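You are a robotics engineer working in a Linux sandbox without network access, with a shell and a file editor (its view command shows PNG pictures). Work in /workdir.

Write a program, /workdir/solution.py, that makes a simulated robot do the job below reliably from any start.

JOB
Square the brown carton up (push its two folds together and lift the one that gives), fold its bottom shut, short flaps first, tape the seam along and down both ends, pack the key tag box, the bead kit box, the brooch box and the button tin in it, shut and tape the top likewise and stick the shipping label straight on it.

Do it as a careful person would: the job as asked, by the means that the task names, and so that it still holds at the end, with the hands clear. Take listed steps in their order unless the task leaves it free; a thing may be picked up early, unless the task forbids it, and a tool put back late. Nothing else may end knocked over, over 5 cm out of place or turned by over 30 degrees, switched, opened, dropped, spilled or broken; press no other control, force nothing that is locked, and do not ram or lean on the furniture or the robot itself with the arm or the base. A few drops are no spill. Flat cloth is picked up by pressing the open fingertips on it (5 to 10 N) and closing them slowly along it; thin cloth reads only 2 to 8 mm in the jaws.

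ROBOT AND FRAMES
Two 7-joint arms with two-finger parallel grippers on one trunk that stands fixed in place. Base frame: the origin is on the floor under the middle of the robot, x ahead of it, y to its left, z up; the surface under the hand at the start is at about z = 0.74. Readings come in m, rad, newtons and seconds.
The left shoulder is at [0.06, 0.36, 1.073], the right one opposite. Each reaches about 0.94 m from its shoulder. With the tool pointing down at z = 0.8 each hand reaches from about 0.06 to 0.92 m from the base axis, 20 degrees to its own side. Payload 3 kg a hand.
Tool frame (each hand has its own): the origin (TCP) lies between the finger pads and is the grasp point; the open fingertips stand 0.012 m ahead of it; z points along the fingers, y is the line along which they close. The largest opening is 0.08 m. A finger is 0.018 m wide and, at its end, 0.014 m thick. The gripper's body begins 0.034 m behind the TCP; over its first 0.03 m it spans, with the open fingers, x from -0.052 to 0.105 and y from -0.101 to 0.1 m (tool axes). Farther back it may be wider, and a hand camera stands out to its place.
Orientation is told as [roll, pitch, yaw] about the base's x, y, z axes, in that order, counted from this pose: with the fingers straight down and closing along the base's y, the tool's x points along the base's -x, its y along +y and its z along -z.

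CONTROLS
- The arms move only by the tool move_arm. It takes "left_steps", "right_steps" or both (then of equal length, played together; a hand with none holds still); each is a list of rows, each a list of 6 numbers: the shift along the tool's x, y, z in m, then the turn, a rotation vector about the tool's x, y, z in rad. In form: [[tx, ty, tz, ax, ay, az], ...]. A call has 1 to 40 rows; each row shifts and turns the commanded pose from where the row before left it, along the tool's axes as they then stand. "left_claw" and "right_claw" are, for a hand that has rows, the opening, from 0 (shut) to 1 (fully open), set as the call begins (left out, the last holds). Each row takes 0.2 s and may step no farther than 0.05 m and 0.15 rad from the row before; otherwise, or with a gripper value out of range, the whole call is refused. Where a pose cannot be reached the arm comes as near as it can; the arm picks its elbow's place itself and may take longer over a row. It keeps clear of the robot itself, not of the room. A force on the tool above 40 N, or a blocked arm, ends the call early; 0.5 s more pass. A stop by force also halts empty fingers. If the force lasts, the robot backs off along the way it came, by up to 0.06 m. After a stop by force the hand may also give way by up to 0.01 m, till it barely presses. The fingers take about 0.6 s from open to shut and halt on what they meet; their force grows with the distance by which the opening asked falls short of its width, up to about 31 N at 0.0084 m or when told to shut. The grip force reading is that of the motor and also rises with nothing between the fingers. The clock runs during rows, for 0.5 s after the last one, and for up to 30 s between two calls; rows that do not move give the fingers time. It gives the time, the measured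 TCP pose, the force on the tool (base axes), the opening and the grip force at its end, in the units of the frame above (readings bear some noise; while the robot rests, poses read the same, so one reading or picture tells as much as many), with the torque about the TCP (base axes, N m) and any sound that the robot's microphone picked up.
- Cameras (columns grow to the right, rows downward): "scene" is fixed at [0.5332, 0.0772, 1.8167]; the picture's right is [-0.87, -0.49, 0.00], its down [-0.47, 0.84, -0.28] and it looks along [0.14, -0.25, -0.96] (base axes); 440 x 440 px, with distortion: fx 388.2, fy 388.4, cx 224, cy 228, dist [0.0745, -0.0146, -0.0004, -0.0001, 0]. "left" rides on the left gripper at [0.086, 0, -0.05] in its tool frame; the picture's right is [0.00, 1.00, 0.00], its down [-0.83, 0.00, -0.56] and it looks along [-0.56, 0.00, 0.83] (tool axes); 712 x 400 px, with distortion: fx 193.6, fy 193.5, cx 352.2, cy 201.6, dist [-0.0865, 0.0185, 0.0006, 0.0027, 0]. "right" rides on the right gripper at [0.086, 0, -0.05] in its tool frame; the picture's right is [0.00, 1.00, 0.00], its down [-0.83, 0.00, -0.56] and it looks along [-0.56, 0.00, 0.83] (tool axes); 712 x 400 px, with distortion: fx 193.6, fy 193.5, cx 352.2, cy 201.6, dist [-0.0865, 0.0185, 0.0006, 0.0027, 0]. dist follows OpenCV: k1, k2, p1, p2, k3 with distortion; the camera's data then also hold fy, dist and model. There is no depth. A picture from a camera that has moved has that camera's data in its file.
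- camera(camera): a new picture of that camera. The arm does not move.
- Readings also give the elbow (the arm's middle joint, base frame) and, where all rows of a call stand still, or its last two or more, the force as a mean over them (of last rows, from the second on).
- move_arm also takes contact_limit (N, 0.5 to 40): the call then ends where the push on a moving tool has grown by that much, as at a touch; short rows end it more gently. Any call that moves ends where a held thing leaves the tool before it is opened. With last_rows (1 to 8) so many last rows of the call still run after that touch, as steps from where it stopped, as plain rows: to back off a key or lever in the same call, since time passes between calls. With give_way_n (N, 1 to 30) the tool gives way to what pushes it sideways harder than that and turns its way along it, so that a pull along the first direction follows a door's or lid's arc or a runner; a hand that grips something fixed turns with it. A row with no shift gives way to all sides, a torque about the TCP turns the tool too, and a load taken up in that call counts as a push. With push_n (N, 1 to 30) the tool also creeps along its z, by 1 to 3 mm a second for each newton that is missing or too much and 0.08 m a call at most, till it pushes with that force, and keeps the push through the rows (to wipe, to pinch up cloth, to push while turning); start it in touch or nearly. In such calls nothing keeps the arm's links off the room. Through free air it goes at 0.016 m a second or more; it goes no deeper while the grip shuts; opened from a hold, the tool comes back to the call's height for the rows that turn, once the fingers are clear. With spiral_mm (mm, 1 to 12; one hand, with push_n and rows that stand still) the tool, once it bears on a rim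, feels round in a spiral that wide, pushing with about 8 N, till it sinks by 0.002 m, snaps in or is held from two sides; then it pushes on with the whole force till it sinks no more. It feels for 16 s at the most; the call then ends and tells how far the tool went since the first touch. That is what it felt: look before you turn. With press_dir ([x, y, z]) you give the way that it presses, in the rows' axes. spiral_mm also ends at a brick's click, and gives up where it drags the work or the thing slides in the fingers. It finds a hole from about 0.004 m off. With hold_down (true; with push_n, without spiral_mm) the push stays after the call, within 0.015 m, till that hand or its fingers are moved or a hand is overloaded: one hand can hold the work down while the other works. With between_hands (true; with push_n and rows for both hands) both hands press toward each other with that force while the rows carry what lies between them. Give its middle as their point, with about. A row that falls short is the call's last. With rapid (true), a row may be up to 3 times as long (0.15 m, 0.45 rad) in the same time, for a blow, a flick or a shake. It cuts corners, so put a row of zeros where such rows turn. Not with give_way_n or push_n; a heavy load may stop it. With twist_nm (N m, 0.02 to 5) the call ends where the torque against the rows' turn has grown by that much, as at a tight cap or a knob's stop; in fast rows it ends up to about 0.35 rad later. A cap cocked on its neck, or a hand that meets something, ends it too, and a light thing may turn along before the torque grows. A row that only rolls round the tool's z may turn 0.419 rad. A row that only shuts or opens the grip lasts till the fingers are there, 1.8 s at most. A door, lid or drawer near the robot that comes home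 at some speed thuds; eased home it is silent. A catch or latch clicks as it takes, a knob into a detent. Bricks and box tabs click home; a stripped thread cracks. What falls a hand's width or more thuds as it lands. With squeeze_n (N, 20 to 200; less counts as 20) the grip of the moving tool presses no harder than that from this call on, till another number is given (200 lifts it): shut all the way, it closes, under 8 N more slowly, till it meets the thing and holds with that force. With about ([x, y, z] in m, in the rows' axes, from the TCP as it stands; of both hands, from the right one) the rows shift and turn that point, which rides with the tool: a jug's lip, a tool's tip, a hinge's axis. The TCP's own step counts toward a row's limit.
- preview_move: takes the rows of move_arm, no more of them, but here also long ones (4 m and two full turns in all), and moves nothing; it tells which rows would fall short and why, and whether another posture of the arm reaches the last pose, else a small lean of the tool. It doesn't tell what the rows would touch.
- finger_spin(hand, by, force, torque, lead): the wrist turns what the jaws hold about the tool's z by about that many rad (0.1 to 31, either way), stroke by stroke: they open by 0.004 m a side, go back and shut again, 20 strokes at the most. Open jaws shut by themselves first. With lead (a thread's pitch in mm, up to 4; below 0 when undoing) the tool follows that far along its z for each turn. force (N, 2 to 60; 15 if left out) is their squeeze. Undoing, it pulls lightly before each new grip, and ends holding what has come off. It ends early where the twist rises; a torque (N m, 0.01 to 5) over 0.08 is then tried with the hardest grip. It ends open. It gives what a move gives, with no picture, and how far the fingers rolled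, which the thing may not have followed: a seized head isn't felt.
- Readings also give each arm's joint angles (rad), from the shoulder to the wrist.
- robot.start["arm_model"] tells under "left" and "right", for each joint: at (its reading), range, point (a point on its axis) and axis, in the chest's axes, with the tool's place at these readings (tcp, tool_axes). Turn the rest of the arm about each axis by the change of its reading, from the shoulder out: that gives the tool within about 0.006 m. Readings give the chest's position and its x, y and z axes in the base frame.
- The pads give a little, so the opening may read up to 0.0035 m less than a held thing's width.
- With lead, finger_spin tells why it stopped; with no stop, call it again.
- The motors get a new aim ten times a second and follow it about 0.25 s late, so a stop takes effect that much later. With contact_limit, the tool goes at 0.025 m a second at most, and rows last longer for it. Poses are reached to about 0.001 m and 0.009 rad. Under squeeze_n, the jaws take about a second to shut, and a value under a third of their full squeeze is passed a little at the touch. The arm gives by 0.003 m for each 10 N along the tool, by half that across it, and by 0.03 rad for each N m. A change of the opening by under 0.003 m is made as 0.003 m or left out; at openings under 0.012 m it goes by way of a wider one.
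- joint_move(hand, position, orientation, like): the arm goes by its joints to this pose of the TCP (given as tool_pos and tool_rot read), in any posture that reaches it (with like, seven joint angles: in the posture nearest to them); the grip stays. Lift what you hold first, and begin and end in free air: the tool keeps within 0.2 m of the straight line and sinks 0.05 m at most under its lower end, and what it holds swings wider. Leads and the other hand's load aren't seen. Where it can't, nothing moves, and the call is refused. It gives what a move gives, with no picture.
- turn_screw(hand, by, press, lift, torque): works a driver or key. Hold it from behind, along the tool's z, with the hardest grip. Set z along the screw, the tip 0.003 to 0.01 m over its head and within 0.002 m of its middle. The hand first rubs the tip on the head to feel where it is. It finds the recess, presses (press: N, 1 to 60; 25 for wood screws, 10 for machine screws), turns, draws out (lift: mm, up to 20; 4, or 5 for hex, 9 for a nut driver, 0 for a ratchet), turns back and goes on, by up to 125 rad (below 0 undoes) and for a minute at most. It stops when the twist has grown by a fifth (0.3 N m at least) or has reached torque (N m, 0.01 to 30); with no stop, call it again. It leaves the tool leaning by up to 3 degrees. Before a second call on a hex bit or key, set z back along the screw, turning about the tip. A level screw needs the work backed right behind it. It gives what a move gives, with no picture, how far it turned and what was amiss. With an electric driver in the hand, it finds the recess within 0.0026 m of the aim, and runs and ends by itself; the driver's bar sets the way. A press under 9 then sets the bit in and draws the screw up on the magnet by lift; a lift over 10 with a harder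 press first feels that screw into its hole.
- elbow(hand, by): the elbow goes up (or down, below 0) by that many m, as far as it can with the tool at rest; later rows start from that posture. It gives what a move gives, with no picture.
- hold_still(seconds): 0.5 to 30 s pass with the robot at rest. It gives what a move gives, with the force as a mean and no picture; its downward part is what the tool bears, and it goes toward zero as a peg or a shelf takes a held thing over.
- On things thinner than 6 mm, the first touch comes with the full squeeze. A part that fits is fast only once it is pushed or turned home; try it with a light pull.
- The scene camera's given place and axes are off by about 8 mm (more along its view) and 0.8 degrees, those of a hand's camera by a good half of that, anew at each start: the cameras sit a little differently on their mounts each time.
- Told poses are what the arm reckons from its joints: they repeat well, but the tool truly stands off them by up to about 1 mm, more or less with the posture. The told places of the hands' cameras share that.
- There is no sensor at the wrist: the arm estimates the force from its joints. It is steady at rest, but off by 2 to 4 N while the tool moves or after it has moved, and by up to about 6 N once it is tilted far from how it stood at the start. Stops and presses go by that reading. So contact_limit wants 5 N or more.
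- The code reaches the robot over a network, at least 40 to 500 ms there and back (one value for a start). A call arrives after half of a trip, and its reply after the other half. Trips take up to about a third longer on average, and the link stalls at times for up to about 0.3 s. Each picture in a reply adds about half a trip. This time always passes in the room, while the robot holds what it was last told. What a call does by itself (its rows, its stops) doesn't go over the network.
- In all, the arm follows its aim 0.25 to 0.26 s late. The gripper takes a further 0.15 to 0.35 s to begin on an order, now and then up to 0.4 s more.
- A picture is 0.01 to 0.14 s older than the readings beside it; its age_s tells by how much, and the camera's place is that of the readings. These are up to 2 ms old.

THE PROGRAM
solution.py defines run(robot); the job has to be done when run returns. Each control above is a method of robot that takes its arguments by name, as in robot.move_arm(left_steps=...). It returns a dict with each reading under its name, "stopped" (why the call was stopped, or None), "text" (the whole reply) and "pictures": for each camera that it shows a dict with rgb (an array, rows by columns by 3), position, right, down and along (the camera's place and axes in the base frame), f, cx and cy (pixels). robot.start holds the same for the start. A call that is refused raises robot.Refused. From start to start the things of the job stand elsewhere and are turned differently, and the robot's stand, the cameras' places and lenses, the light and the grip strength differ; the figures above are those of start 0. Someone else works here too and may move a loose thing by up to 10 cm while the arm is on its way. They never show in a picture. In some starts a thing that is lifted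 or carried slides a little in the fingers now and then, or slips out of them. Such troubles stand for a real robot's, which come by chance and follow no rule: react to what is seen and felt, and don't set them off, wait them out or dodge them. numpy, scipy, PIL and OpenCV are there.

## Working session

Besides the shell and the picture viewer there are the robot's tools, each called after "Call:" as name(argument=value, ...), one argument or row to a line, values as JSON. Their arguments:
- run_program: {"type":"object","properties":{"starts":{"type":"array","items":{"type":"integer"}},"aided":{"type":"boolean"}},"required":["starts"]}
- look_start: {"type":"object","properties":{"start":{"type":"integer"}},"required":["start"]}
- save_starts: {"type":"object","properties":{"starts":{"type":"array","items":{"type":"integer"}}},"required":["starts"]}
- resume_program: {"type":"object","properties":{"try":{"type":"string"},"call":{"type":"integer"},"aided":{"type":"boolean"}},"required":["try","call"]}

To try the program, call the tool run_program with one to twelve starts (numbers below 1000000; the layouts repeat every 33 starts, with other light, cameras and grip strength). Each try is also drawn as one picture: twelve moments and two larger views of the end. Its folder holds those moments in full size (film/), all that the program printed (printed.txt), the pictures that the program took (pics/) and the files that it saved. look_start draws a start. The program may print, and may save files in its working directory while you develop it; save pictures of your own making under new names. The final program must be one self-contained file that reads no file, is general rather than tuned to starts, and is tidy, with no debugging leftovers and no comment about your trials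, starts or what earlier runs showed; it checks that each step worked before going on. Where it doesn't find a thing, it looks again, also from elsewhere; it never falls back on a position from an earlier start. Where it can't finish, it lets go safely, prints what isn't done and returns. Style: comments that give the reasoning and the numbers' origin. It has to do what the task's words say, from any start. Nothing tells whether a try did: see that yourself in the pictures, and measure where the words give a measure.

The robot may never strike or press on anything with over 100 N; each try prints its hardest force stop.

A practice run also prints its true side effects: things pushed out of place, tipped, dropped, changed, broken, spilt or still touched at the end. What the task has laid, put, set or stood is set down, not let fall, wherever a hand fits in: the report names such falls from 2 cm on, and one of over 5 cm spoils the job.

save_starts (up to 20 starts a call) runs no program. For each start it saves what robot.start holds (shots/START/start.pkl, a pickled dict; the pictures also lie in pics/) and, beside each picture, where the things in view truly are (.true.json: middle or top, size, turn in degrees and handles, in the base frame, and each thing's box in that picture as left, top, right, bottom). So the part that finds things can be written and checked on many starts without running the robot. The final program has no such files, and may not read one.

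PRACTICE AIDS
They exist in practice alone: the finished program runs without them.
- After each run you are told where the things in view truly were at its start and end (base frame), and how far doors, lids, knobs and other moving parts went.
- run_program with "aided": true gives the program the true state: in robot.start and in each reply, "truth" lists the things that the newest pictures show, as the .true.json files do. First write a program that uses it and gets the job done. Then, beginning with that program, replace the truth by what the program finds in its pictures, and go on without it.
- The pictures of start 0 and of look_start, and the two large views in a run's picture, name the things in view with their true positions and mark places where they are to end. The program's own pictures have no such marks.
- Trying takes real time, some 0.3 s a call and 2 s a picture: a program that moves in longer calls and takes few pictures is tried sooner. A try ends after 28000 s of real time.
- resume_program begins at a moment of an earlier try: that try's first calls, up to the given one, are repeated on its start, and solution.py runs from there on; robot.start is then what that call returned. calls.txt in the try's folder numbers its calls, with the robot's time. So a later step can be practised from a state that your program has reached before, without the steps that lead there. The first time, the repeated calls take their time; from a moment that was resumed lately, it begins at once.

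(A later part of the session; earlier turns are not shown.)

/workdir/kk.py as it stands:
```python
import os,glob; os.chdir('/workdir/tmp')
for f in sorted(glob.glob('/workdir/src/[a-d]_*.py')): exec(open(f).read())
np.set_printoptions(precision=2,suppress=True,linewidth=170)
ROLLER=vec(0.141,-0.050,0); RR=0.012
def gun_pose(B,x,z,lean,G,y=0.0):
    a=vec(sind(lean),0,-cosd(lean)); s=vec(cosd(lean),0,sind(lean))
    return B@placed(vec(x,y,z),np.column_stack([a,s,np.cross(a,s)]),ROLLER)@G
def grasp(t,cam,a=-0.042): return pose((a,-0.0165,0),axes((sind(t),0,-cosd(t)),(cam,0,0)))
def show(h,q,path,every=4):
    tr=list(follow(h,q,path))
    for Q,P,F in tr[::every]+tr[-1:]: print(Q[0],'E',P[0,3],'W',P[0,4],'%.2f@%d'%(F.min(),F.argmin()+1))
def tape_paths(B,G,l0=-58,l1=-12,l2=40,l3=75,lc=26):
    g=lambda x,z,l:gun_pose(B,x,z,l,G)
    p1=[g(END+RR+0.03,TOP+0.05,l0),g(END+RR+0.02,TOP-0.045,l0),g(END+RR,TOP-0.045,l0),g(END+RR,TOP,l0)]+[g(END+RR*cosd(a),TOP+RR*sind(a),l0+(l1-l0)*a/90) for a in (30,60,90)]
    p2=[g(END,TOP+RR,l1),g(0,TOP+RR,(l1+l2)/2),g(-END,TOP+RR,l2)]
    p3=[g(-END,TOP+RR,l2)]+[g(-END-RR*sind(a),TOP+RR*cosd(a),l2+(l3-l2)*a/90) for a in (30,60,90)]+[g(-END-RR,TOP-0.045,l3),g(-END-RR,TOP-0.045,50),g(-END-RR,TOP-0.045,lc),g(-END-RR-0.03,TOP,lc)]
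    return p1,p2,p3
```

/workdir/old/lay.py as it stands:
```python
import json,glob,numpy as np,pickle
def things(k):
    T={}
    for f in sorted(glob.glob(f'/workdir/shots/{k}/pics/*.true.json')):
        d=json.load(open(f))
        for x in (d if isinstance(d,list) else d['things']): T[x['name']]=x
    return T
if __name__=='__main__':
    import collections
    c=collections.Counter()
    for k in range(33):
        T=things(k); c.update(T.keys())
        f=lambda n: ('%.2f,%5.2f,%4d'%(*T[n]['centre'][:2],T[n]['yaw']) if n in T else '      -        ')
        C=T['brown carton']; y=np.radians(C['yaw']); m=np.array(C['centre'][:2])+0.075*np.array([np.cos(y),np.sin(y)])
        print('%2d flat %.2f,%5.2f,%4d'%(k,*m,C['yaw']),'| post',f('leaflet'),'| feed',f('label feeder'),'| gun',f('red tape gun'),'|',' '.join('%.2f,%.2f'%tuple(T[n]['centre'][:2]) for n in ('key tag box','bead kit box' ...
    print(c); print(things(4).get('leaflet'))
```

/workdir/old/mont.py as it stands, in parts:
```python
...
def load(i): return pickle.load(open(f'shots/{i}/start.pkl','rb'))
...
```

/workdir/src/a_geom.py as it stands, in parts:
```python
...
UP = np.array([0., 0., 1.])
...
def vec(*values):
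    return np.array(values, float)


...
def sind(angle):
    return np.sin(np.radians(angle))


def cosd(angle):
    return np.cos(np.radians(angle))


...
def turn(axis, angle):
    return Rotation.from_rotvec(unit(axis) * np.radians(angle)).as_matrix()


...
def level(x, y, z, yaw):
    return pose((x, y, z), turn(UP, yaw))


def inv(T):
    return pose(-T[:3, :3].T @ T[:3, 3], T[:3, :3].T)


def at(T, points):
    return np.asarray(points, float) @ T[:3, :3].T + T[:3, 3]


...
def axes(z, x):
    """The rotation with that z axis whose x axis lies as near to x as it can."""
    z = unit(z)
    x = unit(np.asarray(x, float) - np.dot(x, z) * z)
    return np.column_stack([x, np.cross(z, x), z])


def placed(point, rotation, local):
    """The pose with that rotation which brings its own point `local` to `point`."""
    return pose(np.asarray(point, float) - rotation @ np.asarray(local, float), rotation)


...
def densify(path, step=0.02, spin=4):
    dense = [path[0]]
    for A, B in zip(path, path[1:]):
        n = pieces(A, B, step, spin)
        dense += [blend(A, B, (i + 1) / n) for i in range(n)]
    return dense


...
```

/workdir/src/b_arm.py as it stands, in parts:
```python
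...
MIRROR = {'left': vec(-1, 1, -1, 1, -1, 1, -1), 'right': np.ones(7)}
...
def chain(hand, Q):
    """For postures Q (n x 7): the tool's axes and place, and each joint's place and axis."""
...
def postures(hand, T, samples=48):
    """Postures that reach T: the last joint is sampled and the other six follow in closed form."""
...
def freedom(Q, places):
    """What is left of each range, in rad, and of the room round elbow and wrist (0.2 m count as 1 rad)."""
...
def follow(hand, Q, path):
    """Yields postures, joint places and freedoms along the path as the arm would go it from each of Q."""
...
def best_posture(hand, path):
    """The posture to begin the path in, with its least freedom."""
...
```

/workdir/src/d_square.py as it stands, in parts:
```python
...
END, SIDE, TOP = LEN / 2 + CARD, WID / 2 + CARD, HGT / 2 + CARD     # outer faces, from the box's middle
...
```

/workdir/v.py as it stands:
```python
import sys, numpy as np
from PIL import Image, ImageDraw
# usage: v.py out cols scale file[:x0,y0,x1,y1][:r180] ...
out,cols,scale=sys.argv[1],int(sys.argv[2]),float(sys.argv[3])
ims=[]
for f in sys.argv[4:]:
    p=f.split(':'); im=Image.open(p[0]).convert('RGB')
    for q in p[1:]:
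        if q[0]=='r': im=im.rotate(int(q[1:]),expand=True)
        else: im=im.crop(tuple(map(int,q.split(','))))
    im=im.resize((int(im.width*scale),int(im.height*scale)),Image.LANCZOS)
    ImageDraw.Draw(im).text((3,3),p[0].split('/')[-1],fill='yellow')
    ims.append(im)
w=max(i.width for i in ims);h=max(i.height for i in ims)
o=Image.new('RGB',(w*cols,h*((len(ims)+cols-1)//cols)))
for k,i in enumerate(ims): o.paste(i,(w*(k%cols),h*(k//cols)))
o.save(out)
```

```bash
cd /workdir; for f in 19 20 21 22 23; do echo "## $f"; cat dev/e$f.py; done | cut -c1-220; python3 - <<'E'
import json
for t in json.load(open('/workdir/runs/069_start15/pics/'+sorted(__import__('os').listdir('/workdir/runs/069_start15/pics'))[0].split('.')[0]+'.json')).items(): print(t)
E
```

```text
## 19
def run(robot):
    b=Arms(robot)
    b.move(right=pose((0.55,-0.45,1.05),R0),left=pose((0.5,0.15,1.1),R0))
    b.move(left=pose((0.45,0.1,1.1),Rz(-100)@R0)); b.tell(); b.tell('right')
    B,th=true_box(b); log(B[:3,3],B[:3,0],th)
    t=b.truth['red tape gun']
    G=pose((*t['centre'][:2],TABLE+0.029),Rz(t['yaw'])); H=GUN_GRIP
    b.move(right=shifted(G@H,UP*0.08),claw={'right':0.05})
    b.move(right=G@H,step=0.015)
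    b.grip('right',0.0)
    b.move(right=shifted(G@H,UP*0.2),step=0.02); b.tell(); log(b.truth['red tape gun'])
    b.move(left=[pose((0.45,0.0,1.1),Rz(-170)@R0),hold_both(B,-0.06,0.08)],claw={'left':0.08}); log(b.joints('left'))
    b.move(left=hold_both(B,-0.06,-0.001),step=0.008); b.tell('left')
    b.move(right=[gun_at(B,END+0.05,0.05,30,y=-0.15),gun_at(B,END+0.04,0.03,0)],step=0.03); log(b.joints('right'))
    b.move(right=gun_at(B,END+RR+0.005,TOP-0.06,0),step=0.02); b.tell('left')
    b.move(right=gun_at(B,END+RR-0.003,TOP-0.06,0),step=0.003); b.tell('left')
    b.move(right=gun_at(B,END+RR-0.003,TOP-0.03,0),step=0.005); b.tell('left')
    b.move(right=gun_at(B,END+RR-0.003,TOP,0),step=0.005); b.tell('left')
    b.move(right=[gun_at(B,END+(RR-0.003)*cosd(a),TOP+(RR-0.003)*sind(a),a/9) for a in range(10,91,10)],step=0.005); b.tell('left')
    b.move(right=gun_at(B,END-0.04,TOP+RR-0.003,15),step=0.005); b.tell('left')
    b.move(right=gun_at(B,END-0.07,TOP+RR-0.003,15),step=0.005); b.tell('left'); b.tell('scene'); b.tell('right')
## 20
def run(robot):
    b=Arms(robot); b.strict=False
    b.tell(); 
    B=pose((0.6145,-0.152,0.866))
    b.move(right=gun_at(B,END-0.09,TOP+RR-0.003,20),step=0.005); b.tell('left')
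    b.move(left=shifted(b.aim['left'],UP*0.03),step=0.005); b.tell('left')
    # watch from the left side
    b.move(left=[shifted(b.aim['left'],vec(-0.08,0.1,0.08)),pose((0.50,0.04,1.0),axes((0.3,-0.8,-0.5),(0,0,1)))]); b.tell('left'); log(b.joints('left'))
    for x,l in ((0.0,25),(-0.04,35),(-0.08,45),(-END,55)):
        b.move(right=gun_at(B,x,TOP+RR-0.003,l),step=0.005,spin=2); b.tell('left'); log(b.joints('right'))
    b.move(right=[gun_at(B,-END-(RR-0.002)*sind(a),TOP+(RR-0.002)*cosd(a),55+a/9) for a in range(10,91,10)],step=0.005); b.tell('left')
    b.move(right=gun_at(B,-END-RR+0.002,TOP-0.03,65),step=0.005); b.tell('left'); log(b.joints('right'))
    b.move(right=gun_at(B,-END-RR+0.002,TOP-0.06,65),step=0.005); b.tell('left'); b.tell('scene')
## 21
def run(robot):
    b=Arms(robot); b.strict=False
    B=pose((0.6215,-0.1535,0.866))
    b.move(right=gun_at(B,-END-RR-0.005,TOP+0.003,50),step=0.01,spin=3)
    b.jump('left',pose((0.55,0.1,1.05),Rz(-90)@R0),like=(0,0.3,0,1.8,0,1.2,-1.5))
    b.move(left=pose((0.76,0.04,0.99),Rz(-140)@R0)); b.tell('left')
    b.move(left=pose((0.6,0.1,1.05),Rz(-90)@R0))
    b.move(left=hold_side(B,-0.02,0.04),claw={'left':0.06}); log(b.joints('left'))
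    b.move(left=hold_side(B,-0.02,-0.005),step=0.008); b.tell('left')
    b.move(right=gun_at(B,-END-RR+0.004,TOP-0.005,50),step=0.005); b.tell('left')
    b.move(right=gun_at(B,-END-RR+0.004,TOP-0.03,50),step=0.005); b.tell('left'); log(b.joints('right'))
    b.move(right=gun_at(B,-END-RR+0.004,TOP-0.06,50),step=0.005); b.tell('left'); log(b.joints('right'))
    for l in (42,34,26):
        b.move(right=gun_at(B,-END-RR+0.002,TOP-0.06,l),spin=1.5); b.tell('left')
    b.move(right=gun_at(B,-END-RR-0.02,TOP-0.06,26),step=0.004); b.tell('left')
    b.move(right=gun_at(B,-END-RR-0.04,TOP-0.06,26),step=0.004); b.tell('left'); b.tell('scene')
## 22
def run(robot):
    b=Arms(robot); b.strict=False
    B=pose((0.6215,-0.1535,0.866))
    b.move(left=hold_side(B,-0.02,-0.011),step=0.003)
    for d in (0.004,0.006,0.008,0.010):
        b.move(right=gun_at(B,-END-RR+d,TOP-0.012,52),step=0.005)
    for z in (0.02,0.03,0.04,0.05,0.06):
        b.move(right=gun_at(B,-END-RR+0.010,TOP-z,52),step=0.005)
    b.tell('left')
    for l in (48,45,42,39,36,33):
        b.move(right=gun_at(B,-END-RR+0.008,TOP-0.06,l),spin=1.5)
    b.move(right=gun_at(B,-END-RR-0.02,TOP-0.05,40),step=0.004); b.tell('left')
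    b.move(left=hold_side(B,-0.02,0.1))
    b.move(right=gun_at(B,-END-RR-0.02,TOP+0.05,20,y=-0.2))
    b.move(left=pose((0.42,-0.06,0.98),axes((0.4,-0.2,-0.8),(-1,0,0)))); b.tell('left'); b.tell('scene')
## 23
def run(robot):
    b=Arms(robot); b.strict=False
    log(b.joints('right'),b.joints('left'))
    b.move(left=shifted(b.aim['left'],UP*0.1))
    b.move(right=shifted(b.aim['right'],vec(0.05,0.0,0.12)));b.move(right=shifted(b.aim['right'],vec(0.2,-0.2,0.0)))
    b.tell()
    B,th=true_box(b); log(B[:3,3],B[:3,0],th)
    b.move(left=B@pose((-0.22,0.07,0.07),axes((0.3,-0.2,-0.8),(-1,0,0)))); b.tell('left')
    b.move(left=B@pose((-0.17,0.12,0.02),axes((0.0,-0.5,-0.8),(0,1,0)))); b.tell('left')
('position', [0.793, -0.7411, 1.5433])
('right', [0.9875, 0.1576, 0.0])
('down', [0.1211, -0.7589, -0.6398])
('along', [-0.1008, 0.6318, -0.7685])
('f', 338.3)
('cx', 224.0)
('cy', 228.0)
('fy', 338.5)
('dist', [0.0745, -0.0146, -0.0004, -0.0001, 0])
('model', 'radial')
('age_s', 0.092)
```

View /workdir/runs/069_start15/film.png

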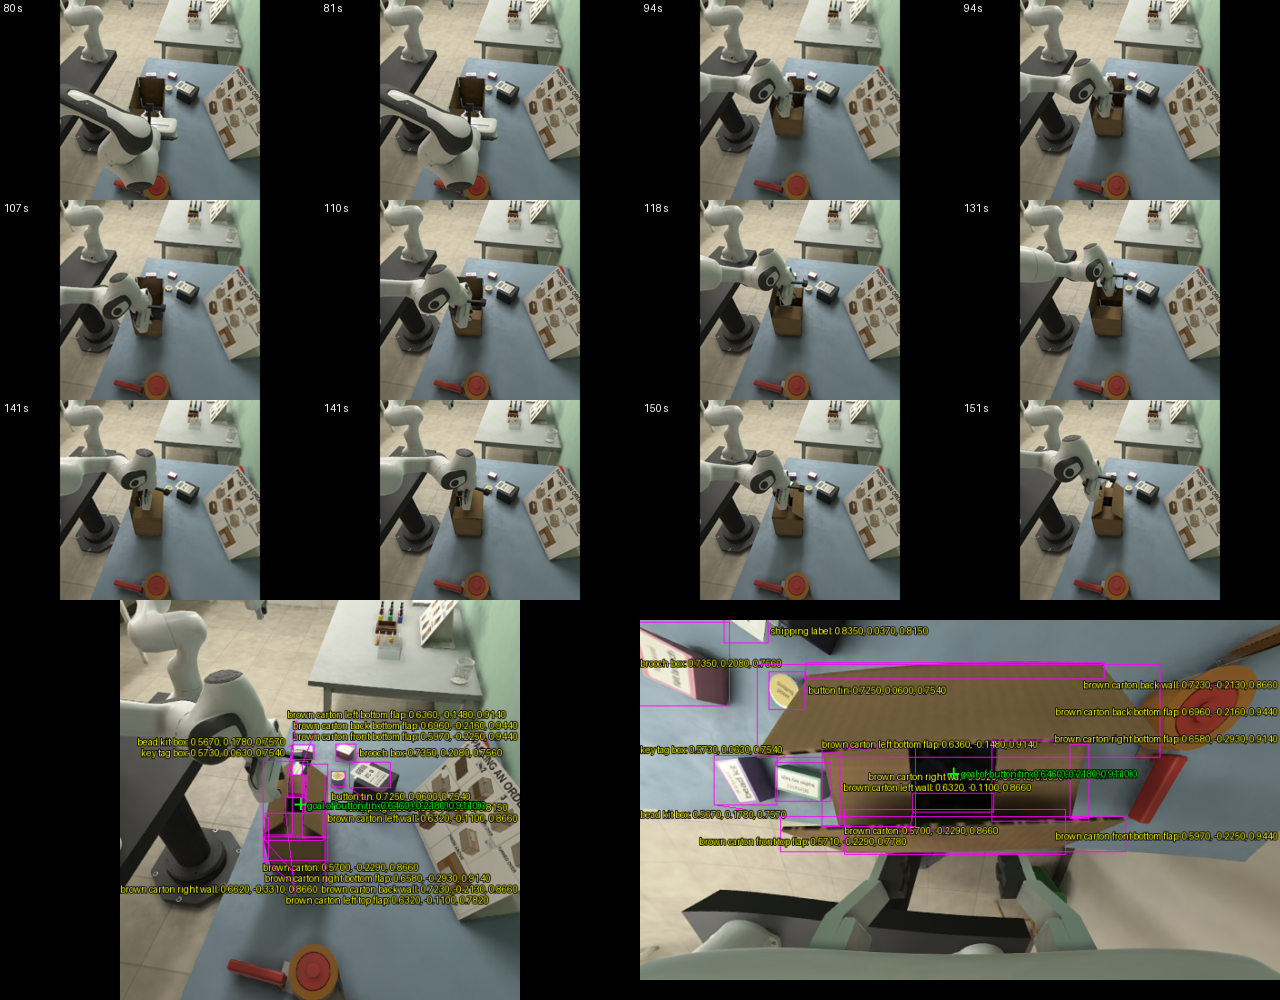

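```bash
cd /workdir; for n in 032 033 034 036 038 039; do echo "## $n"; grep -v TRUTH runs/${n}_start4/log.txt | sed -E 's/err \[[^]]*\] [0-9.]+ //; s/ T \[.*//' | cut -c1-130 | grep -v '^\[' | tail -22; done
```

```text
## 032
#2 t346 R [0.604, -0.1526, 1.12] F [1.0, 0.9, 2.7]
   >> heard: rip
#4 t348 L [0.5589, -0.1539, 0.9653] F [-0.6, 1.9, 0.1]
#6 t354 L [0.4988, 0.0378, 0.999] F [-2.4, -0.2, 2.8]
   >> heard: rip
#8 t356 R [0.5637, -0.152, 1.1166] F [0.1, 1.2, 2.4]
   >> heard: rip, rip
#10 t360 R [0.4917, -0.1518, 1.1052] F [-1.7, 0.8, 3.0]
   >> heard: rip, rip
#12 t364 R [0.4231, -0.1524, 1.0887] F [-1.1, 1.8, 0.6]
   >> heard: rip, rip, rip
#14 t367 R [0.3627, -0.1506, 1.0645] F [-1.6, 0.8, -3.2]
   >> heard: rip
#16 t371 R [0.3348, -0.1515, 1.0389] F [-0.3, 1.0, -3.8]
   !! SHORT right [1.278, -1.222, -0.986, 3.032, 1.983, 0.11, -0.927] [0.3348, -0.1515, 1.0389] [0.3321, -0.152, 1.0011] 2.4203
#18 t372 R [0.3348, -0.1515, 1.0389] F [-0.2, 1.0, -3.8]
   !! SHORT right [1.278, -1.222, -0.986, 3.032, 1.983, 0.11, -0.927] [0.3348, -0.1515, 1.0389] [0.3321, -0.152, 0.9711] 2.3856
#20 t373 R [0.3348, -0.1515, 1.0389] F [-0.3, 0.9, -3.9]
## 033
#1 t373 R [0.3662, -0.154, 1.0719] F [-0.9, 0.2, -5.2]
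#2 t377 jump left [0.5499, 0.0998, 1.0499] [0.283, 0.04, 0.208, 2.077, -0.009, 1.021, -1.075] None
#3 t379 L [0.7604, 0.0398, 0.9907] F [-0.5, -0.2, -1.2]
#5 t382 L [0.5997, 0.0998, 1.0494] F [-0.1, -1.3, -0.9]
#6 t388 L [0.6017, -0.0908, 0.9742] F [-2.7, 0.0, 2.8]
#7 t390 L [0.6021, -0.0912, 0.9327] F [-3.0, -1.5, 9.7]
#9 t391 R [0.3743, -0.1532, 1.0637] F [-4.0, 1.4, -4.1]
#11 t392 R [0.3745, -0.1531, 1.0381] F [-3.3, 2.4, -3.8]
#13 t394 R [0.3753, -0.1529, 1.0083] F [-2.5, 2.1, -2.8]
#15 t396 R [0.395, -0.153, 1.0249] F [-1.0, 1.2, -4.2]
#17 t398 R [0.4191, -0.1527, 1.0379] F [-4.1, 1.5, -2.1]
   >> heard: snap
#19 t400 R [0.4439, -0.1526, 1.0474] F [-4.9, 1.6, -0.8]
#21 t402 R [0.4226, -0.1533, 1.0471] F [-0.6, 1.4, -2.4]
#23 t403 R [0.4033, -0.1529, 1.0465] F [-0.8, 0.6, -2.1]
## 034
#1 t390 L [0.6031, -0.0909, 0.9324] F [-2.6, -0.6, 27.6]
#2 t392 R [0.3684, -0.1525, 1.0517] F [-4.8, 2.6, -2.5]
#3 t393 R [0.3704, -0.1527, 1.0515] F [-5.6, 1.9, -2.9]
   >> heard: rip
#4 t393 R [0.3723, -0.1528, 1.0513] F [-5.8, 1.2, -2.7]
#5 t394 R [0.3744, -0.1525, 1.0512] F [-5.5, 0.9, -2.6]
#6 t395 R [0.3748, -0.1521, 1.0431] F [-5.0, 1.1, -3.2]
#7 t396 R [0.375, -0.1525, 1.0334] F [-4.0, 0.6, -2.9]
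#8 t397 R [0.3747, -0.1524, 1.0235] F [-3.6, 1.0, -2.2]
#9 t398 R [0.375, -0.1523, 1.014] F [-4.0, 0.8, -2.7]
#10 t399 R [0.375, -0.1524, 1.0034] F [-4.2, 0.9, -3.2]
#12 t400 R [0.3847, -0.1531, 1.0118] F [0.3, -1.4, -5.1]
#13 t401 R [0.3908, -0.1527, 1.0189] F [-3.6, 1.9, -2.0]
#14 t402 R [0.3977, -0.1529, 1.0254] F [-9.2, 1.8, 0.9]
#15 t403 R [0.4063, -0.1525, 1.0309] F [-12.3, 0.6, 2.7]
#16 t404 R [0.4136, -0.1527, 1.0364] F [-14.8, 1.1, 6.2]
#17 t405 R [0.4232, -0.1525, 1.042] F [-15.0, 0.9, 8.6]
#18 t408 R [0.3783, -0.1533, 1.0379] F [0.4, 1.2, -4.5]
#20 t409 L [0.601, -0.0904, 1.0311] F [-2.7, -1.9, 1.6]
   !! SHORT right [1.539, -1.333, -1.292, 2.44, 2.866, -0.574, -1.62] [0.403, -0.2278, 1.0845] [0.4422, -0.3535, 1.1609] 12.5028
#21 t411 R [0.403, -0.2278, 1.0845] F [-0.8, 1.2, -4.2]
#22 t415 L [0.4195, -0.0598, 0.9773] F [0.6, 0.5, -0.4]
## 036
#1 t404 L [0.6015, -0.0912, 1.029] F [-3.3, -0.5, 1.3]
   !! SHORT right [1.84, -1.178, -1.192, 2.187, 2.857, -0.578, -1.306] [0.4493, -0.1524, 1.1571] [0.4527, -0.1533, 1.1667] 0.2666
#2 t405 R [0.4493, -0.1524, 1.1571] F [-1.2, 0.6, -3.8]
   !! SHORT right [1.838, -1.182, -1.196, 2.185, 2.85, -0.572, -1.306] [0.4524, -0.1541, 1.1563] [0.6493, -0.3524, 1.1571] 0.5758
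#3 t406 R [0.4524, -0.1541, 1.1563] F [-0.5, 0.8, -3.6]
#5 t410 L [0.4184, -0.0925, 0.9334] F [0.2, -0.6, -0.7]
#7 t413 L [0.4662, -0.0404, 0.8839] F [-2.5, -0.8, 1.0]
## 038
#1 t400 R [0.3472, -0.1539, 1.0038] F [-0.8, 0.4, -4.6]
#3 t402 R [0.3577, -0.1542, 1.0206] F [-1.4, 2.1, -3.5]
#5 t403 R [0.3746, -0.1539, 1.0312] F [-0.7, 1.1, -3.2]
#7 t405 R [0.3902, -0.154, 1.0385] F [-2.4, 2.1, -3.6]
#9 t406 R [0.4062, -0.1546, 1.0454] F [-0.5, 0.1, -4.0]
#11 t407 R [0.4217, -0.1543, 1.0498] F [-1.6, 1.7, -4.1]
#13 t408 R [0.4389, -0.1544, 1.0534] F [-1.9, 0.9, -4.2]
#15 t410 R [0.4204, -0.1541, 1.0478] F [0.0, 1.0, -3.7]
#17 t412 R [0.4258, -0.154, 1.0481] F [-1.0, 0.7, -3.3]
#19 t413 R [0.4281, -0.1539, 1.0496] F [-7.3, 1.8, 0.5]
#21 t414 R [0.432, -0.1538, 1.0511] F [-12.2, 1.0, 7.2]
## 039
#1 t2 R [0.5997, -0.4997, 1.0003] F [-0.3, 1.1, -0.2]
   !! SHORT right [-0.173, 1.251, -0.171, 0.459, -0.091, 1.848, -0.408] [0.7462, -0.5671, 0.9065] [0.7582, -0.5724, 0.8133] 2.3069
#2 t5 R [0.7462, -0.5671, 0.9065] F [-0.1, -0.3, -0.4]
   !! SHORT right [-0.169, 1.215, -0.176, 0.459, -0.091, 1.883, -0.417] [0.7442, -0.5657, 0.9334] [0.7792, -0.5722, 0.8101] 26.657
#4 t6 R [0.7442, -0.5657, 0.9334] F [0.0, 1.0, 0.2]
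   !! SHORT right [-0.168, 1.187, -0.18, 0.468, -0.091, 1.902, -0.422] [0.742, -0.5659, 0.9495] [0.6958, -0.4966, 0.7899] 95.9449
#6 t7 R [0.742, -0.5659, 0.9495] F [1.1, 0.7, -2.4]
   !! SHORT right [-0.162, 1.164, -0.192, 0.468, -0.084, 1.927, -0.431] [0.7397, -0.565, 0.9667] [0.7329, -0.4893, 0.7749] 78.0695
#8 t7 R [0.7397, -0.565, 0.9667] F [0.7, 0.1, -2.6]
   !! SHORT right [-0.161, 1.15, -0.195, 0.469, -0.084, 1.937, -0.433] [0.7383, -0.5643, 0.9765] [0.7075, -0.5867, 0.8434] 98.049
#10 t8 R [0.7383, -0.5643, 0.9765] F [0.5, 0.3, -0.8]
```

```bash
cd /workdir; for n in 031; do echo "## $n"; grep -v TRUTH runs/${n}_start4/log.txt | sed -E 's/err \[[^]]*\] [0-9.]+ //; s/ T \[.*//' | cut -c1-130 | grep -v '^\[' | tail -18; done; ls runs/036_start4/pics runs/034_start4/pics runs/033_start4/pics| grep png | tr '\n' ' '
```

```text
## 031
#1 t303 R [0.5495, -0.4499, 1.0514] F [0.0, 0.7, -1.0]
#2 t307 L [0.4496, 0.0994, 1.1007] F [0.2, -0.8, -0.6]
#5 t309 R [0.5504, -0.5995, 0.8511] F [-1.1, 1.2, -0.1]
#6 t311 R [0.5501, -0.5998, 0.7718] F [-2.0, 1.0, 3.4]
#7 t313 R [0.5497, -0.5999, 0.771] F [-0.4, 0.3, -0.5]
#8 t315 R [0.5492, -0.5983, 0.9702] F [-0.9, 0.8, -5.2]
{'name': 'red tape gun', 'centre': [0.596, -0.572, 0.968], 'size': [0.307, 0.125, 0.058], 'yaw': 10.0, 'tilt': 1, 'foot_top_z': [0
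#10 t320 L [0.5588, -0.1531, 1.0155] F [-1.4, 0.8, -0.3]
#11 t323 L [0.5586, -0.1544, 0.9413] F [1.1, -0.9, 9.8]
#13 t329 R [0.8055, -0.1444, 1.0862] F [-2.4, 1.5, -3.3]
#14 t330 R [0.7822, -0.1452, 1.0508] F [-1.4, 0.5, -3.9]
#16 t331 R [0.775, -0.1459, 1.0515] F [1.1, 1.3, -4.0]
#18 t333 R [0.7749, -0.1459, 1.0812] F [2.4, 0.4, -3.8]
#20 t335 R [0.775, -0.146, 1.1109] F [1.6, 0.4, -3.7]
#22 t338 R [0.7332, -0.1478, 1.1238] F [3.2, 1.8, -4.7]
#24 t341 R [0.6772, -0.1499, 1.1231] F [5.8, 1.9, -3.6]
#26 t343 R [0.6452, -0.1502, 1.1244] F [-0.5, 1.6, 2.7]
   >> heard: rip
269_left.png 273_left.png 275_left.png 277_left.png 279_left.png 281_left.png 283_left.png 286_left.png 288_left.png 290_left.png 291_scene.png 285_left.png 294_left.png 298_left.png 299_scene.png 297_scene.png 299_left.png 301_left.png 
```

```bash
cd /workdir; cat > col.py <<'E'
exec(open('/workdir/kk.py').read())
HS=np.array([(0,y,-0.064,0.035) for y in (-0.07,-0.035,0,0.035,0.07)]+[(0.08,0,-0.075,0.03),(-0.02,0,-0.07,0.035),(0,0.03,-0.02,0.02),(0,-0.03,-0.02,0.02)])
def balls(hand,Q):
    """n x m x 4 spheres"""
    R,p,P,D=chain(hand,Q); out=[]
    def seg(a,b,r,n):
        for s in np.linspace(0,1,n): out.append(np.c_[a+(b-a)*s,np.full(len(a),r)])
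    seg(P[:,0],P[:,2],0.065,5); seg(P[:,3],P[:,3],0.075,1)
    fz=D[:,4]*MIRROR[hand][4]
    seg(P[:,4]-fz*0.33,P[:,4],0.062,7)
    w=p-R[:,:,2]*0.207
    seg(w-R[:,:,2]*0.04,w+R[:,:,2]*0.09,0.05,4)
    for s in HS: out.append(np.c_[p+R@s[:3],np.full(len(p),s[3])])
    return np.stack(out,1)
GS=np.array([(a,-0.0165,0,0.018) for a in (-0.14,-0.11,-0.08,-0.05)]+[(0.038+0.03*cosd(t),0.007+0.03*sind(t),0,0.032) for t in range(0,360,60)]+[(0.125,-0.04,0,0.03)])
def gunballs(Ts,G):
    return np.array([np.c_[at(T@inv(G),GS[:,:3]),GS[:,3]] for T in Ts])
def gap(A,B):
    d=np.linalg.norm(A[...,:,None,:3]-B[...,None,:,:3],axis=-1)-A[...,:,None,3]-B[...,None,:,3]
    return d.min((-1,-2))
def track(h,q,path): return np.array([Q[0] for Q,_,_ in follow(h,q,path)]),densify(path)
E
cat > tmp/s1.py <<'E'
exec(open('/workdir/col.py').read())
G=grasp(28,1)
import itertools
for cx,cy,psi in ((0.65,-0.22,-85),(0.65,-0.22,-70),(0.66,-0.2,-60),(0.68,-0.2,-50),(0.62,-0.16,-70),(0.62,-0.22,-75)):
  for z in (0.866,0.794):
    B=level(cx,cy,z,psi)
    p1,p2,p3=tape_paths(B,G,l2=65)
    path=p1+p2[1:]+p3[1:]
    q,f=best_posture('right',path)
    if f<-0.1: print(cx,cy,psi,z,'right',round(f,2)); continue
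    Q,Ts=track('right',q,path); n0=len(densify(p1+p2[1:]))-1; n1=len(densify(p1+p2[1:]+p3[1:5]))
    RB=np.concatenate([balls('right',Q),gunballs(Ts,G)],1)
    res=[]
    for (x,y),lean,az,spin in itertools.product(((-0.085,0.058),(-0.03,0.058),(0.03,0.0),(0.06,0.0)),(15,35,55),(90,130,170),(0,90,180,270)):
        zt=-vec(cosd(az)*sind(lean),sind(az)*sind(lean),cosd(lean))
        R=axes(zt,(0,0,1))@turn(UP,spin); T=B@placed((x,y,TOP+0.005),R,(0,0,0.012))
        if (at(T,[(sx,sy,-0.034) for sx in (-0.05,0.04) for sy in (-0.1,0.1)]+[(0.1,0,-0.056)])[:,2]<z+TOP+0.0).any(): continue
        QL=postures('left',T,24); fr=freedom(QL,chain('left',QL)[2]).min(1) if len(QL) else np.array([]); QL=QL[fr>0.12]
        if not len(QL): continue
        LB=balls('left',QL)
        g=gap(LB[:,None],RB[None,n0::3])
        g1=g[:,:(n1-n0)//3+1].min(1); g2=g.min(1); i=g1.argmax(); j=g2.argmax()
        res.append((round(g1[i],3),round(g2[j],3),x,y,lean,az,spin))
    res.sort(reverse=True); r2=sorted(res,key=lambda r:-r[1])
    print(cx,cy,psi,z,'right',round(f,2),[tuple(map(float,r)) for r in res[:1]+r2[:1]])
E
time python3 tmp/s1.py
```

```text
0.65 -0.22 -85 0.866 right -0.17
0.65 -0.22 -85 0.794 right 0.09 [(-0.033, -0.06, -0.085, 0.058, 15.0, 170.0, 90.0), (-0.052, -0.059, -0.085, 0.058, 35.0, 170.0, 180.0)]
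0.65 -0.22 -70 0.866 right -0.18
0.65 -0.22 -70 0.794 right -0.65
0.66 -0.2 -60 0.866 right -0.69
0.66 -0.2 -60 0.794 right -0.72
0.68 -0.2 -50 0.866 right -0.35
0.68 -0.2 -50 0.794 right -1.01
0.62 -0.16 -70 0.866 right -0.21
0.62 -0.16 -70 0.794 right -0.72
0.62 -0.22 -75 0.866 right -0.38
0.62 -0.22 -75 0.794 right -0.71
real	0m2.270s
user	0m1.337s
sys	0m0.135s
```

```bash
cd /workdir; python3 v.py tmp/a.png 3 0.75 runs/036_start4/pics/277_left.png runs/036_start4/pics/281_left.png runs/036_start4/pics/286_left.png runs/036_start4/pics/288_left.png runs/036_start4/pics/290_left.png runs/034_start4/pics/294_left.png runs/036_start4/pics/299_left.png runs/036_start4/pics/301_left.png runs/034_start4/pics/298_left.png 2>&1 | tail -1; ls runs/036_start4/pics/*.png runs/034_start4/pics/*.png runs/033_start4/pics/*.png
```

```text
FileNotFoundError: [Errno 2] No such file or directory: 'runs/036_start4/pics/277_left.png'
runs/033_start4/pics/269_left.png
runs/033_start4/pics/273_left.png
runs/033_start4/pics/275_left.png
runs/033_start4/pics/277_left.png
runs/033_start4/pics/279_left.png
runs/033_start4/pics/281_left.png
runs/033_start4/pics/283_left.png
runs/033_start4/pics/286_left.png
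runs/033_start4/pics/288_left.png
runs/033_start4/pics/290_left.png
runs/033_start4/pics/291_scene.png
runs/034_start4/pics/285_left.png
runs/034_start4/pics/294_left.png
runs/034_start4/pics/298_left.png
runs/034_start4/pics/299_scene.png
runs/036_start4/pics/297_scene.png
runs/036_start4/pics/299_left.png
runs/036_start4/pics/301_left.png
```

```bash
cd /workdir; python3 v.py tmp/a.png 2 0.9 runs/033_start4/pics/281_left.png runs/033_start4/pics/290_left.png runs/034_start4/pics/294_left.png runs/034_start4/pics/298_left.png runs/036_start4/pics/299_left.png runs/036_start4/pics/301_left.png
```

```text
(no output)
```

View /workdir/tmp/a.png

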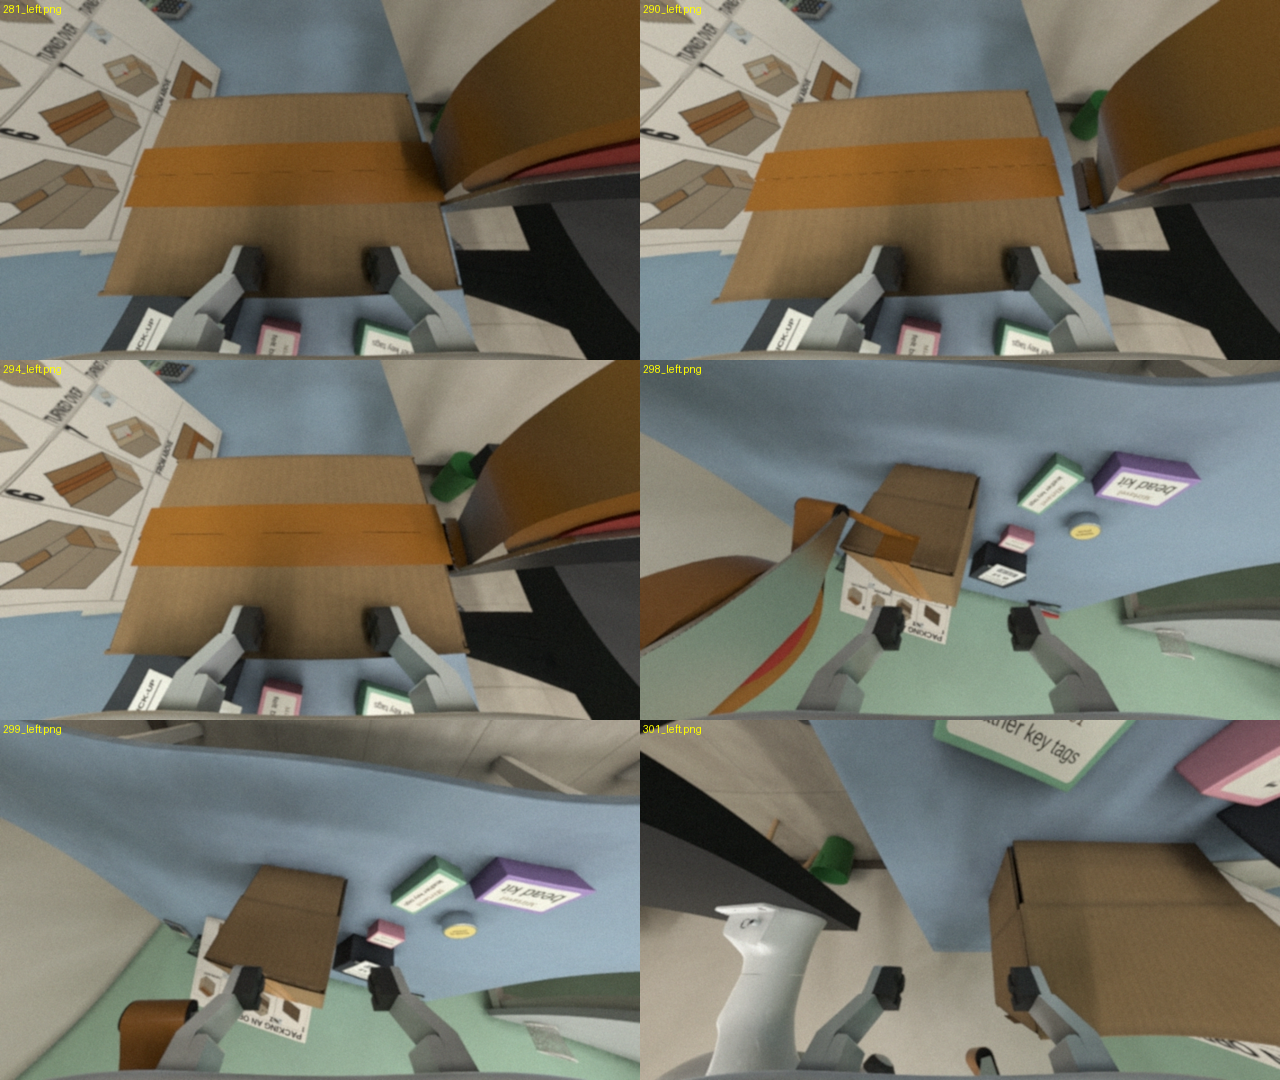

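```bash
cd /workdir; cat > tmp/s2.py <<'E'
exec(open('/workdir/col.py').read())
import itertools,sys
from multiprocessing import Pool
def one(a):
    cx,cy,psi,t,cam=a; G=grasp(t,cam,-0.036 if t<15 else -0.042); out=[]
    for z in (0.866,0.794):
        B=level(cx,cy,z,psi)
        p1,p2,p3=tape_paths(B,G,l0=-55,l1=-10,l2=35,l3=78,lc=28)
        path=p1[1:]+p2[1:]+p3[1:-1]
        if min(len(postures('right',T,12)) for T in (path[0],p3[4]))==0: return (-9,a,out)
        q,f=best_posture('right',path); out.append(round(float(f),2))
        if f<-0.1: return (f,a,out)
    return (min(out),a,out)
A=list(itertools.product((0.5,0.55,0.6,0.65,0.7),(-0.25,-0.15,-0.05,0.05),(15,0,-15,-30,-45,-60,-75,-90),(0,15,28),(1,-1)))
with Pool(2) as p: R=p.map(one,A)
R.sort(key=lambda r:-r[0])
for psi in (15,0,-15,-30,-45,-60,-75,-90):
    print(psi,[(r[1][0],r[1][1],r[1][3],r[1][4],r[2]) for r in R if r[1][2]==psi][:4])
E
time OMP_NUM_THREADS=1 python3 tmp/s2.py
```

```text
15 [(0.5, -0.25, 0, 1, []), (0.5, -0.25, 0, -1, []), (0.5, -0.25, 15, 1, []), (0.5, -0.25, 15, -1, [])]
0 [(0.5, -0.05, 0, -1, [-0.17]), (0.5, -0.25, 0, -1, [-0.18]), (0.5, -0.05, 0, 1, [-0.19]), (0.5, -0.25, 0, 1, [-0.24])]
-15 [(0.55, -0.05, 0, -1, [0.08, 0.11]), (0.5, -0.05, 0, -1, [-0.08, -0.05]), (0.55, -0.15, 0, -1, [-0.12]), (0.55, 0.05, 0, -1, [-0.16])]
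-30 [(0.6, -0.25, 0, -1, [-0.04, -0.03]), (0.6, -0.15, 0, -1, [-0.02, -0.07]), (0.65, -0.05, 0, -1, [-0.11]), (0.55, -0.15, 0, -1, [-0.15])]
-45 [(0.65, -0.25, 0, -1, [-0.12]), (0.55, 0.05, 15, -1, [-0.14]), (0.55, 0.05, 15, 1, [-0.14]), (0.6, -0.25, 0, -1, [-0.23])]
-60 [(0.55, 0.05, 28, -1, [0.23, 0.21]), (0.55, 0.05, 28, 1, [0.2, 0.2]), (0.6, 0.05, 28, -1, [0.11, 0.1]), (0.6, -0.05, 15, 1, [0.18, 0.06])]
-75 [(0.7, -0.05, 28, -1, [0.21, 0.19]), (0.7, -0.05, 28, 1, [0.16, 0.18]), (0.65, -0.05, 28, 1, [0.22, 0.14]), (0.65, -0.05, 28, -1, [0.31, 0.14])]
-90 [(0.7, -0.25, 28, -1, [0.22, 0.2]), (0.55, -0.25, 28, -1, [0.19, 0.2]), (0.7, -0.25, 28, 1, [0.19, 0.2]), (0.5, -0.25, 28, 1, [0.2, 0.15])]
real	0m17.784s
user	0m29.654s
sys	0m0.187s
```

```bash
cd /workdir; cat >> col.py <<'E'
def half_pass(B,G,l0=-54,l1=-20,l2=-5,lc=-64,xe=-0.045,depth=0.055):
    g=lambda x,z,l:gun_pose(B,x,z,l,G)
    return [g(END+RR+0.04,TOP+0.08,l0),g(END+RR+0.02,TOP-depth,l0),g(END+RR,TOP-depth,l0),g(END+RR,TOP,l0)]+[g(END+RR*cosd(a),TOP+RR*sind(a),l0+(l1-l0)*a/90) for a in (30,60,90)]+[g(END-0.04,TOP+RR,l2),g(xe,TOP+RR,l2),g(xe,TOP+RR,lc),g(xe+0.03,TOP+0.08,lc)]
def hold_both(B,x,z,lean=40,yaw=-20):
    R=turn(UP,yaw)@axes(vec(sind(lean),0,-cosd(lean)),(0,0,1))
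    return B@placed(vec(x,0,TOP+z),R,(-0.009,0,0.012))
E
cat > tmp/s3.py <<'E'
exec(open('/workdir/col.py').read())
import itertools,sys
from multiprocessing import Pool
def one(a):
    cx,cy,psi,t,cam=a; G=grasp(t,cam,-0.038); out=[]
    for z in (0.866,0.794):
        B=level(cx,cy,z,psi)
        q,f=best_posture('right',half_pass(B,G)); out.append(round(float(f),2))
    return min(out)
X=(0.53,0.6,0.67,0.74);Y=(0.0,-0.1,-0.2,-0.3)
for t,cam in ((0,1),(15,1),(28,1),(0,-1),(15,-1)):
  print('t',t,'cam',cam)
  rows=[]
  for psi in (-105,-90,-75,-60):
    A=[(x,y,psi,t,cam) for x in X for y in Y]
    with Pool(2) as p: rows.append(np.array(p.map(one,A)).reshape(4,4))
  for i in range(4): print(X[i],' | '.join(' '.join('%3d'%max(-9,round(v*100)) for v in r[i]) for r in rows))
E
time OMP_NUM_THREADS=1 python3 tmp/s3.py
```

```text
t 0 cam 1
0.53  -9  -8  -9  -9 |  -9  -9  -9  -9 |  -9  -9  -9   1 |  -9  -9  10  24
0.6  -9  -8  -9  -9 |  -9  -9  -9  -9 |  -9  -9  -9   2 |  -9  -9  15  45
0.67  -9  -4  -9  -9 |  -9  -9  -9  -9 |  -9  -9  -9   3 |  -9  -5  17  48
0.74  -9  -2  -9  -9 |  -9  -9  -9  -9 |  -9  -9  -9   5 |  -9   3  23  39
t 15 cam 1
0.53  -9  -9  -9  -9 |  -9  -9  -9  -9 |  -9  -9  -9   1 |  -9  -9  18   5
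0.6  -9  -9  -9  -9 |  -9  -9  -9  -9 |  -9  -9  -9  10 |  -9  -5  25  46
0.67  -9  -9  -9  -9 |  -9  -9  -9  -9 |  -9  -9  -9  19 |  -4  13  33  28
0.74  -9  -9  -9  -9 |  -9  -9  -9  -2 |  -9  -4   3  22 |  13  23  41  -1
t 28 cam 1
0.53  -9  -9  -9  -9 |  -9  -9  -9  -9 |  -9  -9  -6  -7 |  -8  -9  -7  24
0.6  -9  -9  -9  -9 |  -9  -9  -9  -7 |  -9  -9  -9  -6 |  18  22  53  36
0.67  -9  -9  -9  -9 |  -9  -9  -8   2 |  -9   2  17   4 |   8  43  66  51
0.74  -9  -9  -9   4 |  -9  -9  19  16 |  -7  15  42  26 |  29  52  22  -9
t 0 cam -1
0.53  -5  -8  -9  -9 |  -9  -9  -9  -9 |  -9  -9  -9  -1 |  -9  -9  10  24
0.6  15  -4  -9  -9 |  -9  -9  -9  -9 |  -9  -9  -9   1 |  -9  -9  12  37
0.67  -1  -6  -9  -9 |  -9  -9  -9  -9 |  -9  -9  -9   3 |  -9  -4  20  24
0.74  10   0  -9  -9 |  -9  -9  -9  -9 |  -9  -9  -9   5 |  -9   3  22   0
t 15 cam -1
0.53  -3  -9  -9  -9 |  -9  -9  -9  -9 |  -9  -9  -9  -3 |  -9  -9  16  12
0.6  -3  -9  -9  -9 |  -9  -9  -9  -9 |  -9  -9  -9   9 |  -9  -4  12  -9
0.67  -6  -9  -9  -9 |  -9  -9  -9  -9 |  -9  -9  -9  12 |  -9  12   0   0
0.74  -8  -9  -9  -9 |  -9  -9  -9  -2 |  -9  -4   4   0 |   0   0  -6  -9
real	0m16.030s
user	0m23.087s
sys	0m0.721s
```

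```bash
cd /workdir; sed -i 's/for psi in (-105,-90,-75,-60)/for psi in (-60,-50,-40,-25,-10)/; s/((0,1),(15,1),(28,1),(0,-1),(15,-1))/((0,1),(15,1),(28,1))/' tmp/s3.py; OMP_NUM_THREADS=1 python3 tmp/s3.py; python3 lay.py >/dev/null
```

```text
t 0 cam 1
0.53  -9  -9  10  24 |  -9   8  29  36 |  12  33  43  37 |  47  50  43  47 |  14  32  22  -9
0.6  -9  -9  15  45 |  -7  15  38  48 |  21  40  54  54 |  39  35   8  -9 |  -9  -9  -9  -9
0.67  -9  -5  17  48 |   3  21  41  55 |  30  43  22  -9 |  -9  -9  -9  -9 |  -9  -9  -9  -9
0.74  -9   3  23  39 |  10  25  -9  -9 |  -9  -9  -9  -9 |  -9  -9  -9  -9 |  -9  -9  -9  -9
t 15 cam 1
0.53  -9  -9  18   5 |  -9  19  24  26 |  23  48  15  38 |  51  27  41  17 |  -9  -9  -9  -9
0.6  -9  -5  25  46 |  12  29  49  55 |  37  29  33  22 |  -9  -9  -9  -9 |  -9  -9  -9  -9
0.67  -4  13  33  28 |  19  39  58  11 |  22  12  -9  -9 |  -9  -9  -9  -9 |  -9  -9  -9  -9
0.74  13  23  41  -1 |   0  -9  -9  -9 |  -9  -9  -9  -9 |  -9  -9  -9  -9 |  -9  -9  -9  -9
t 28 cam 1
0.53  -8  -9  -7  24 |  10  16  32  34 |  21  30  38  40 |  49  42  15  -9 |  -9  -9  -9  -9
0.6  18  22  53  36 |   4  51  57  47 |  56  56  38  -9 |  -9  -9  -9  -9 |  -9  -9  -9  -9
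0.67   8  43  66  51 |  34  56  22  -9 |  -9  -9  -9  -9 |  -9  -9  -9  -9 |  -9  -9  -9  -9
0.74  29  52  22  -9 |  -9  -9  -9  -9 |  -9  -9  -9  -9 |  -9  -9  -9  -9 |  -9  -9  -9  -9
```

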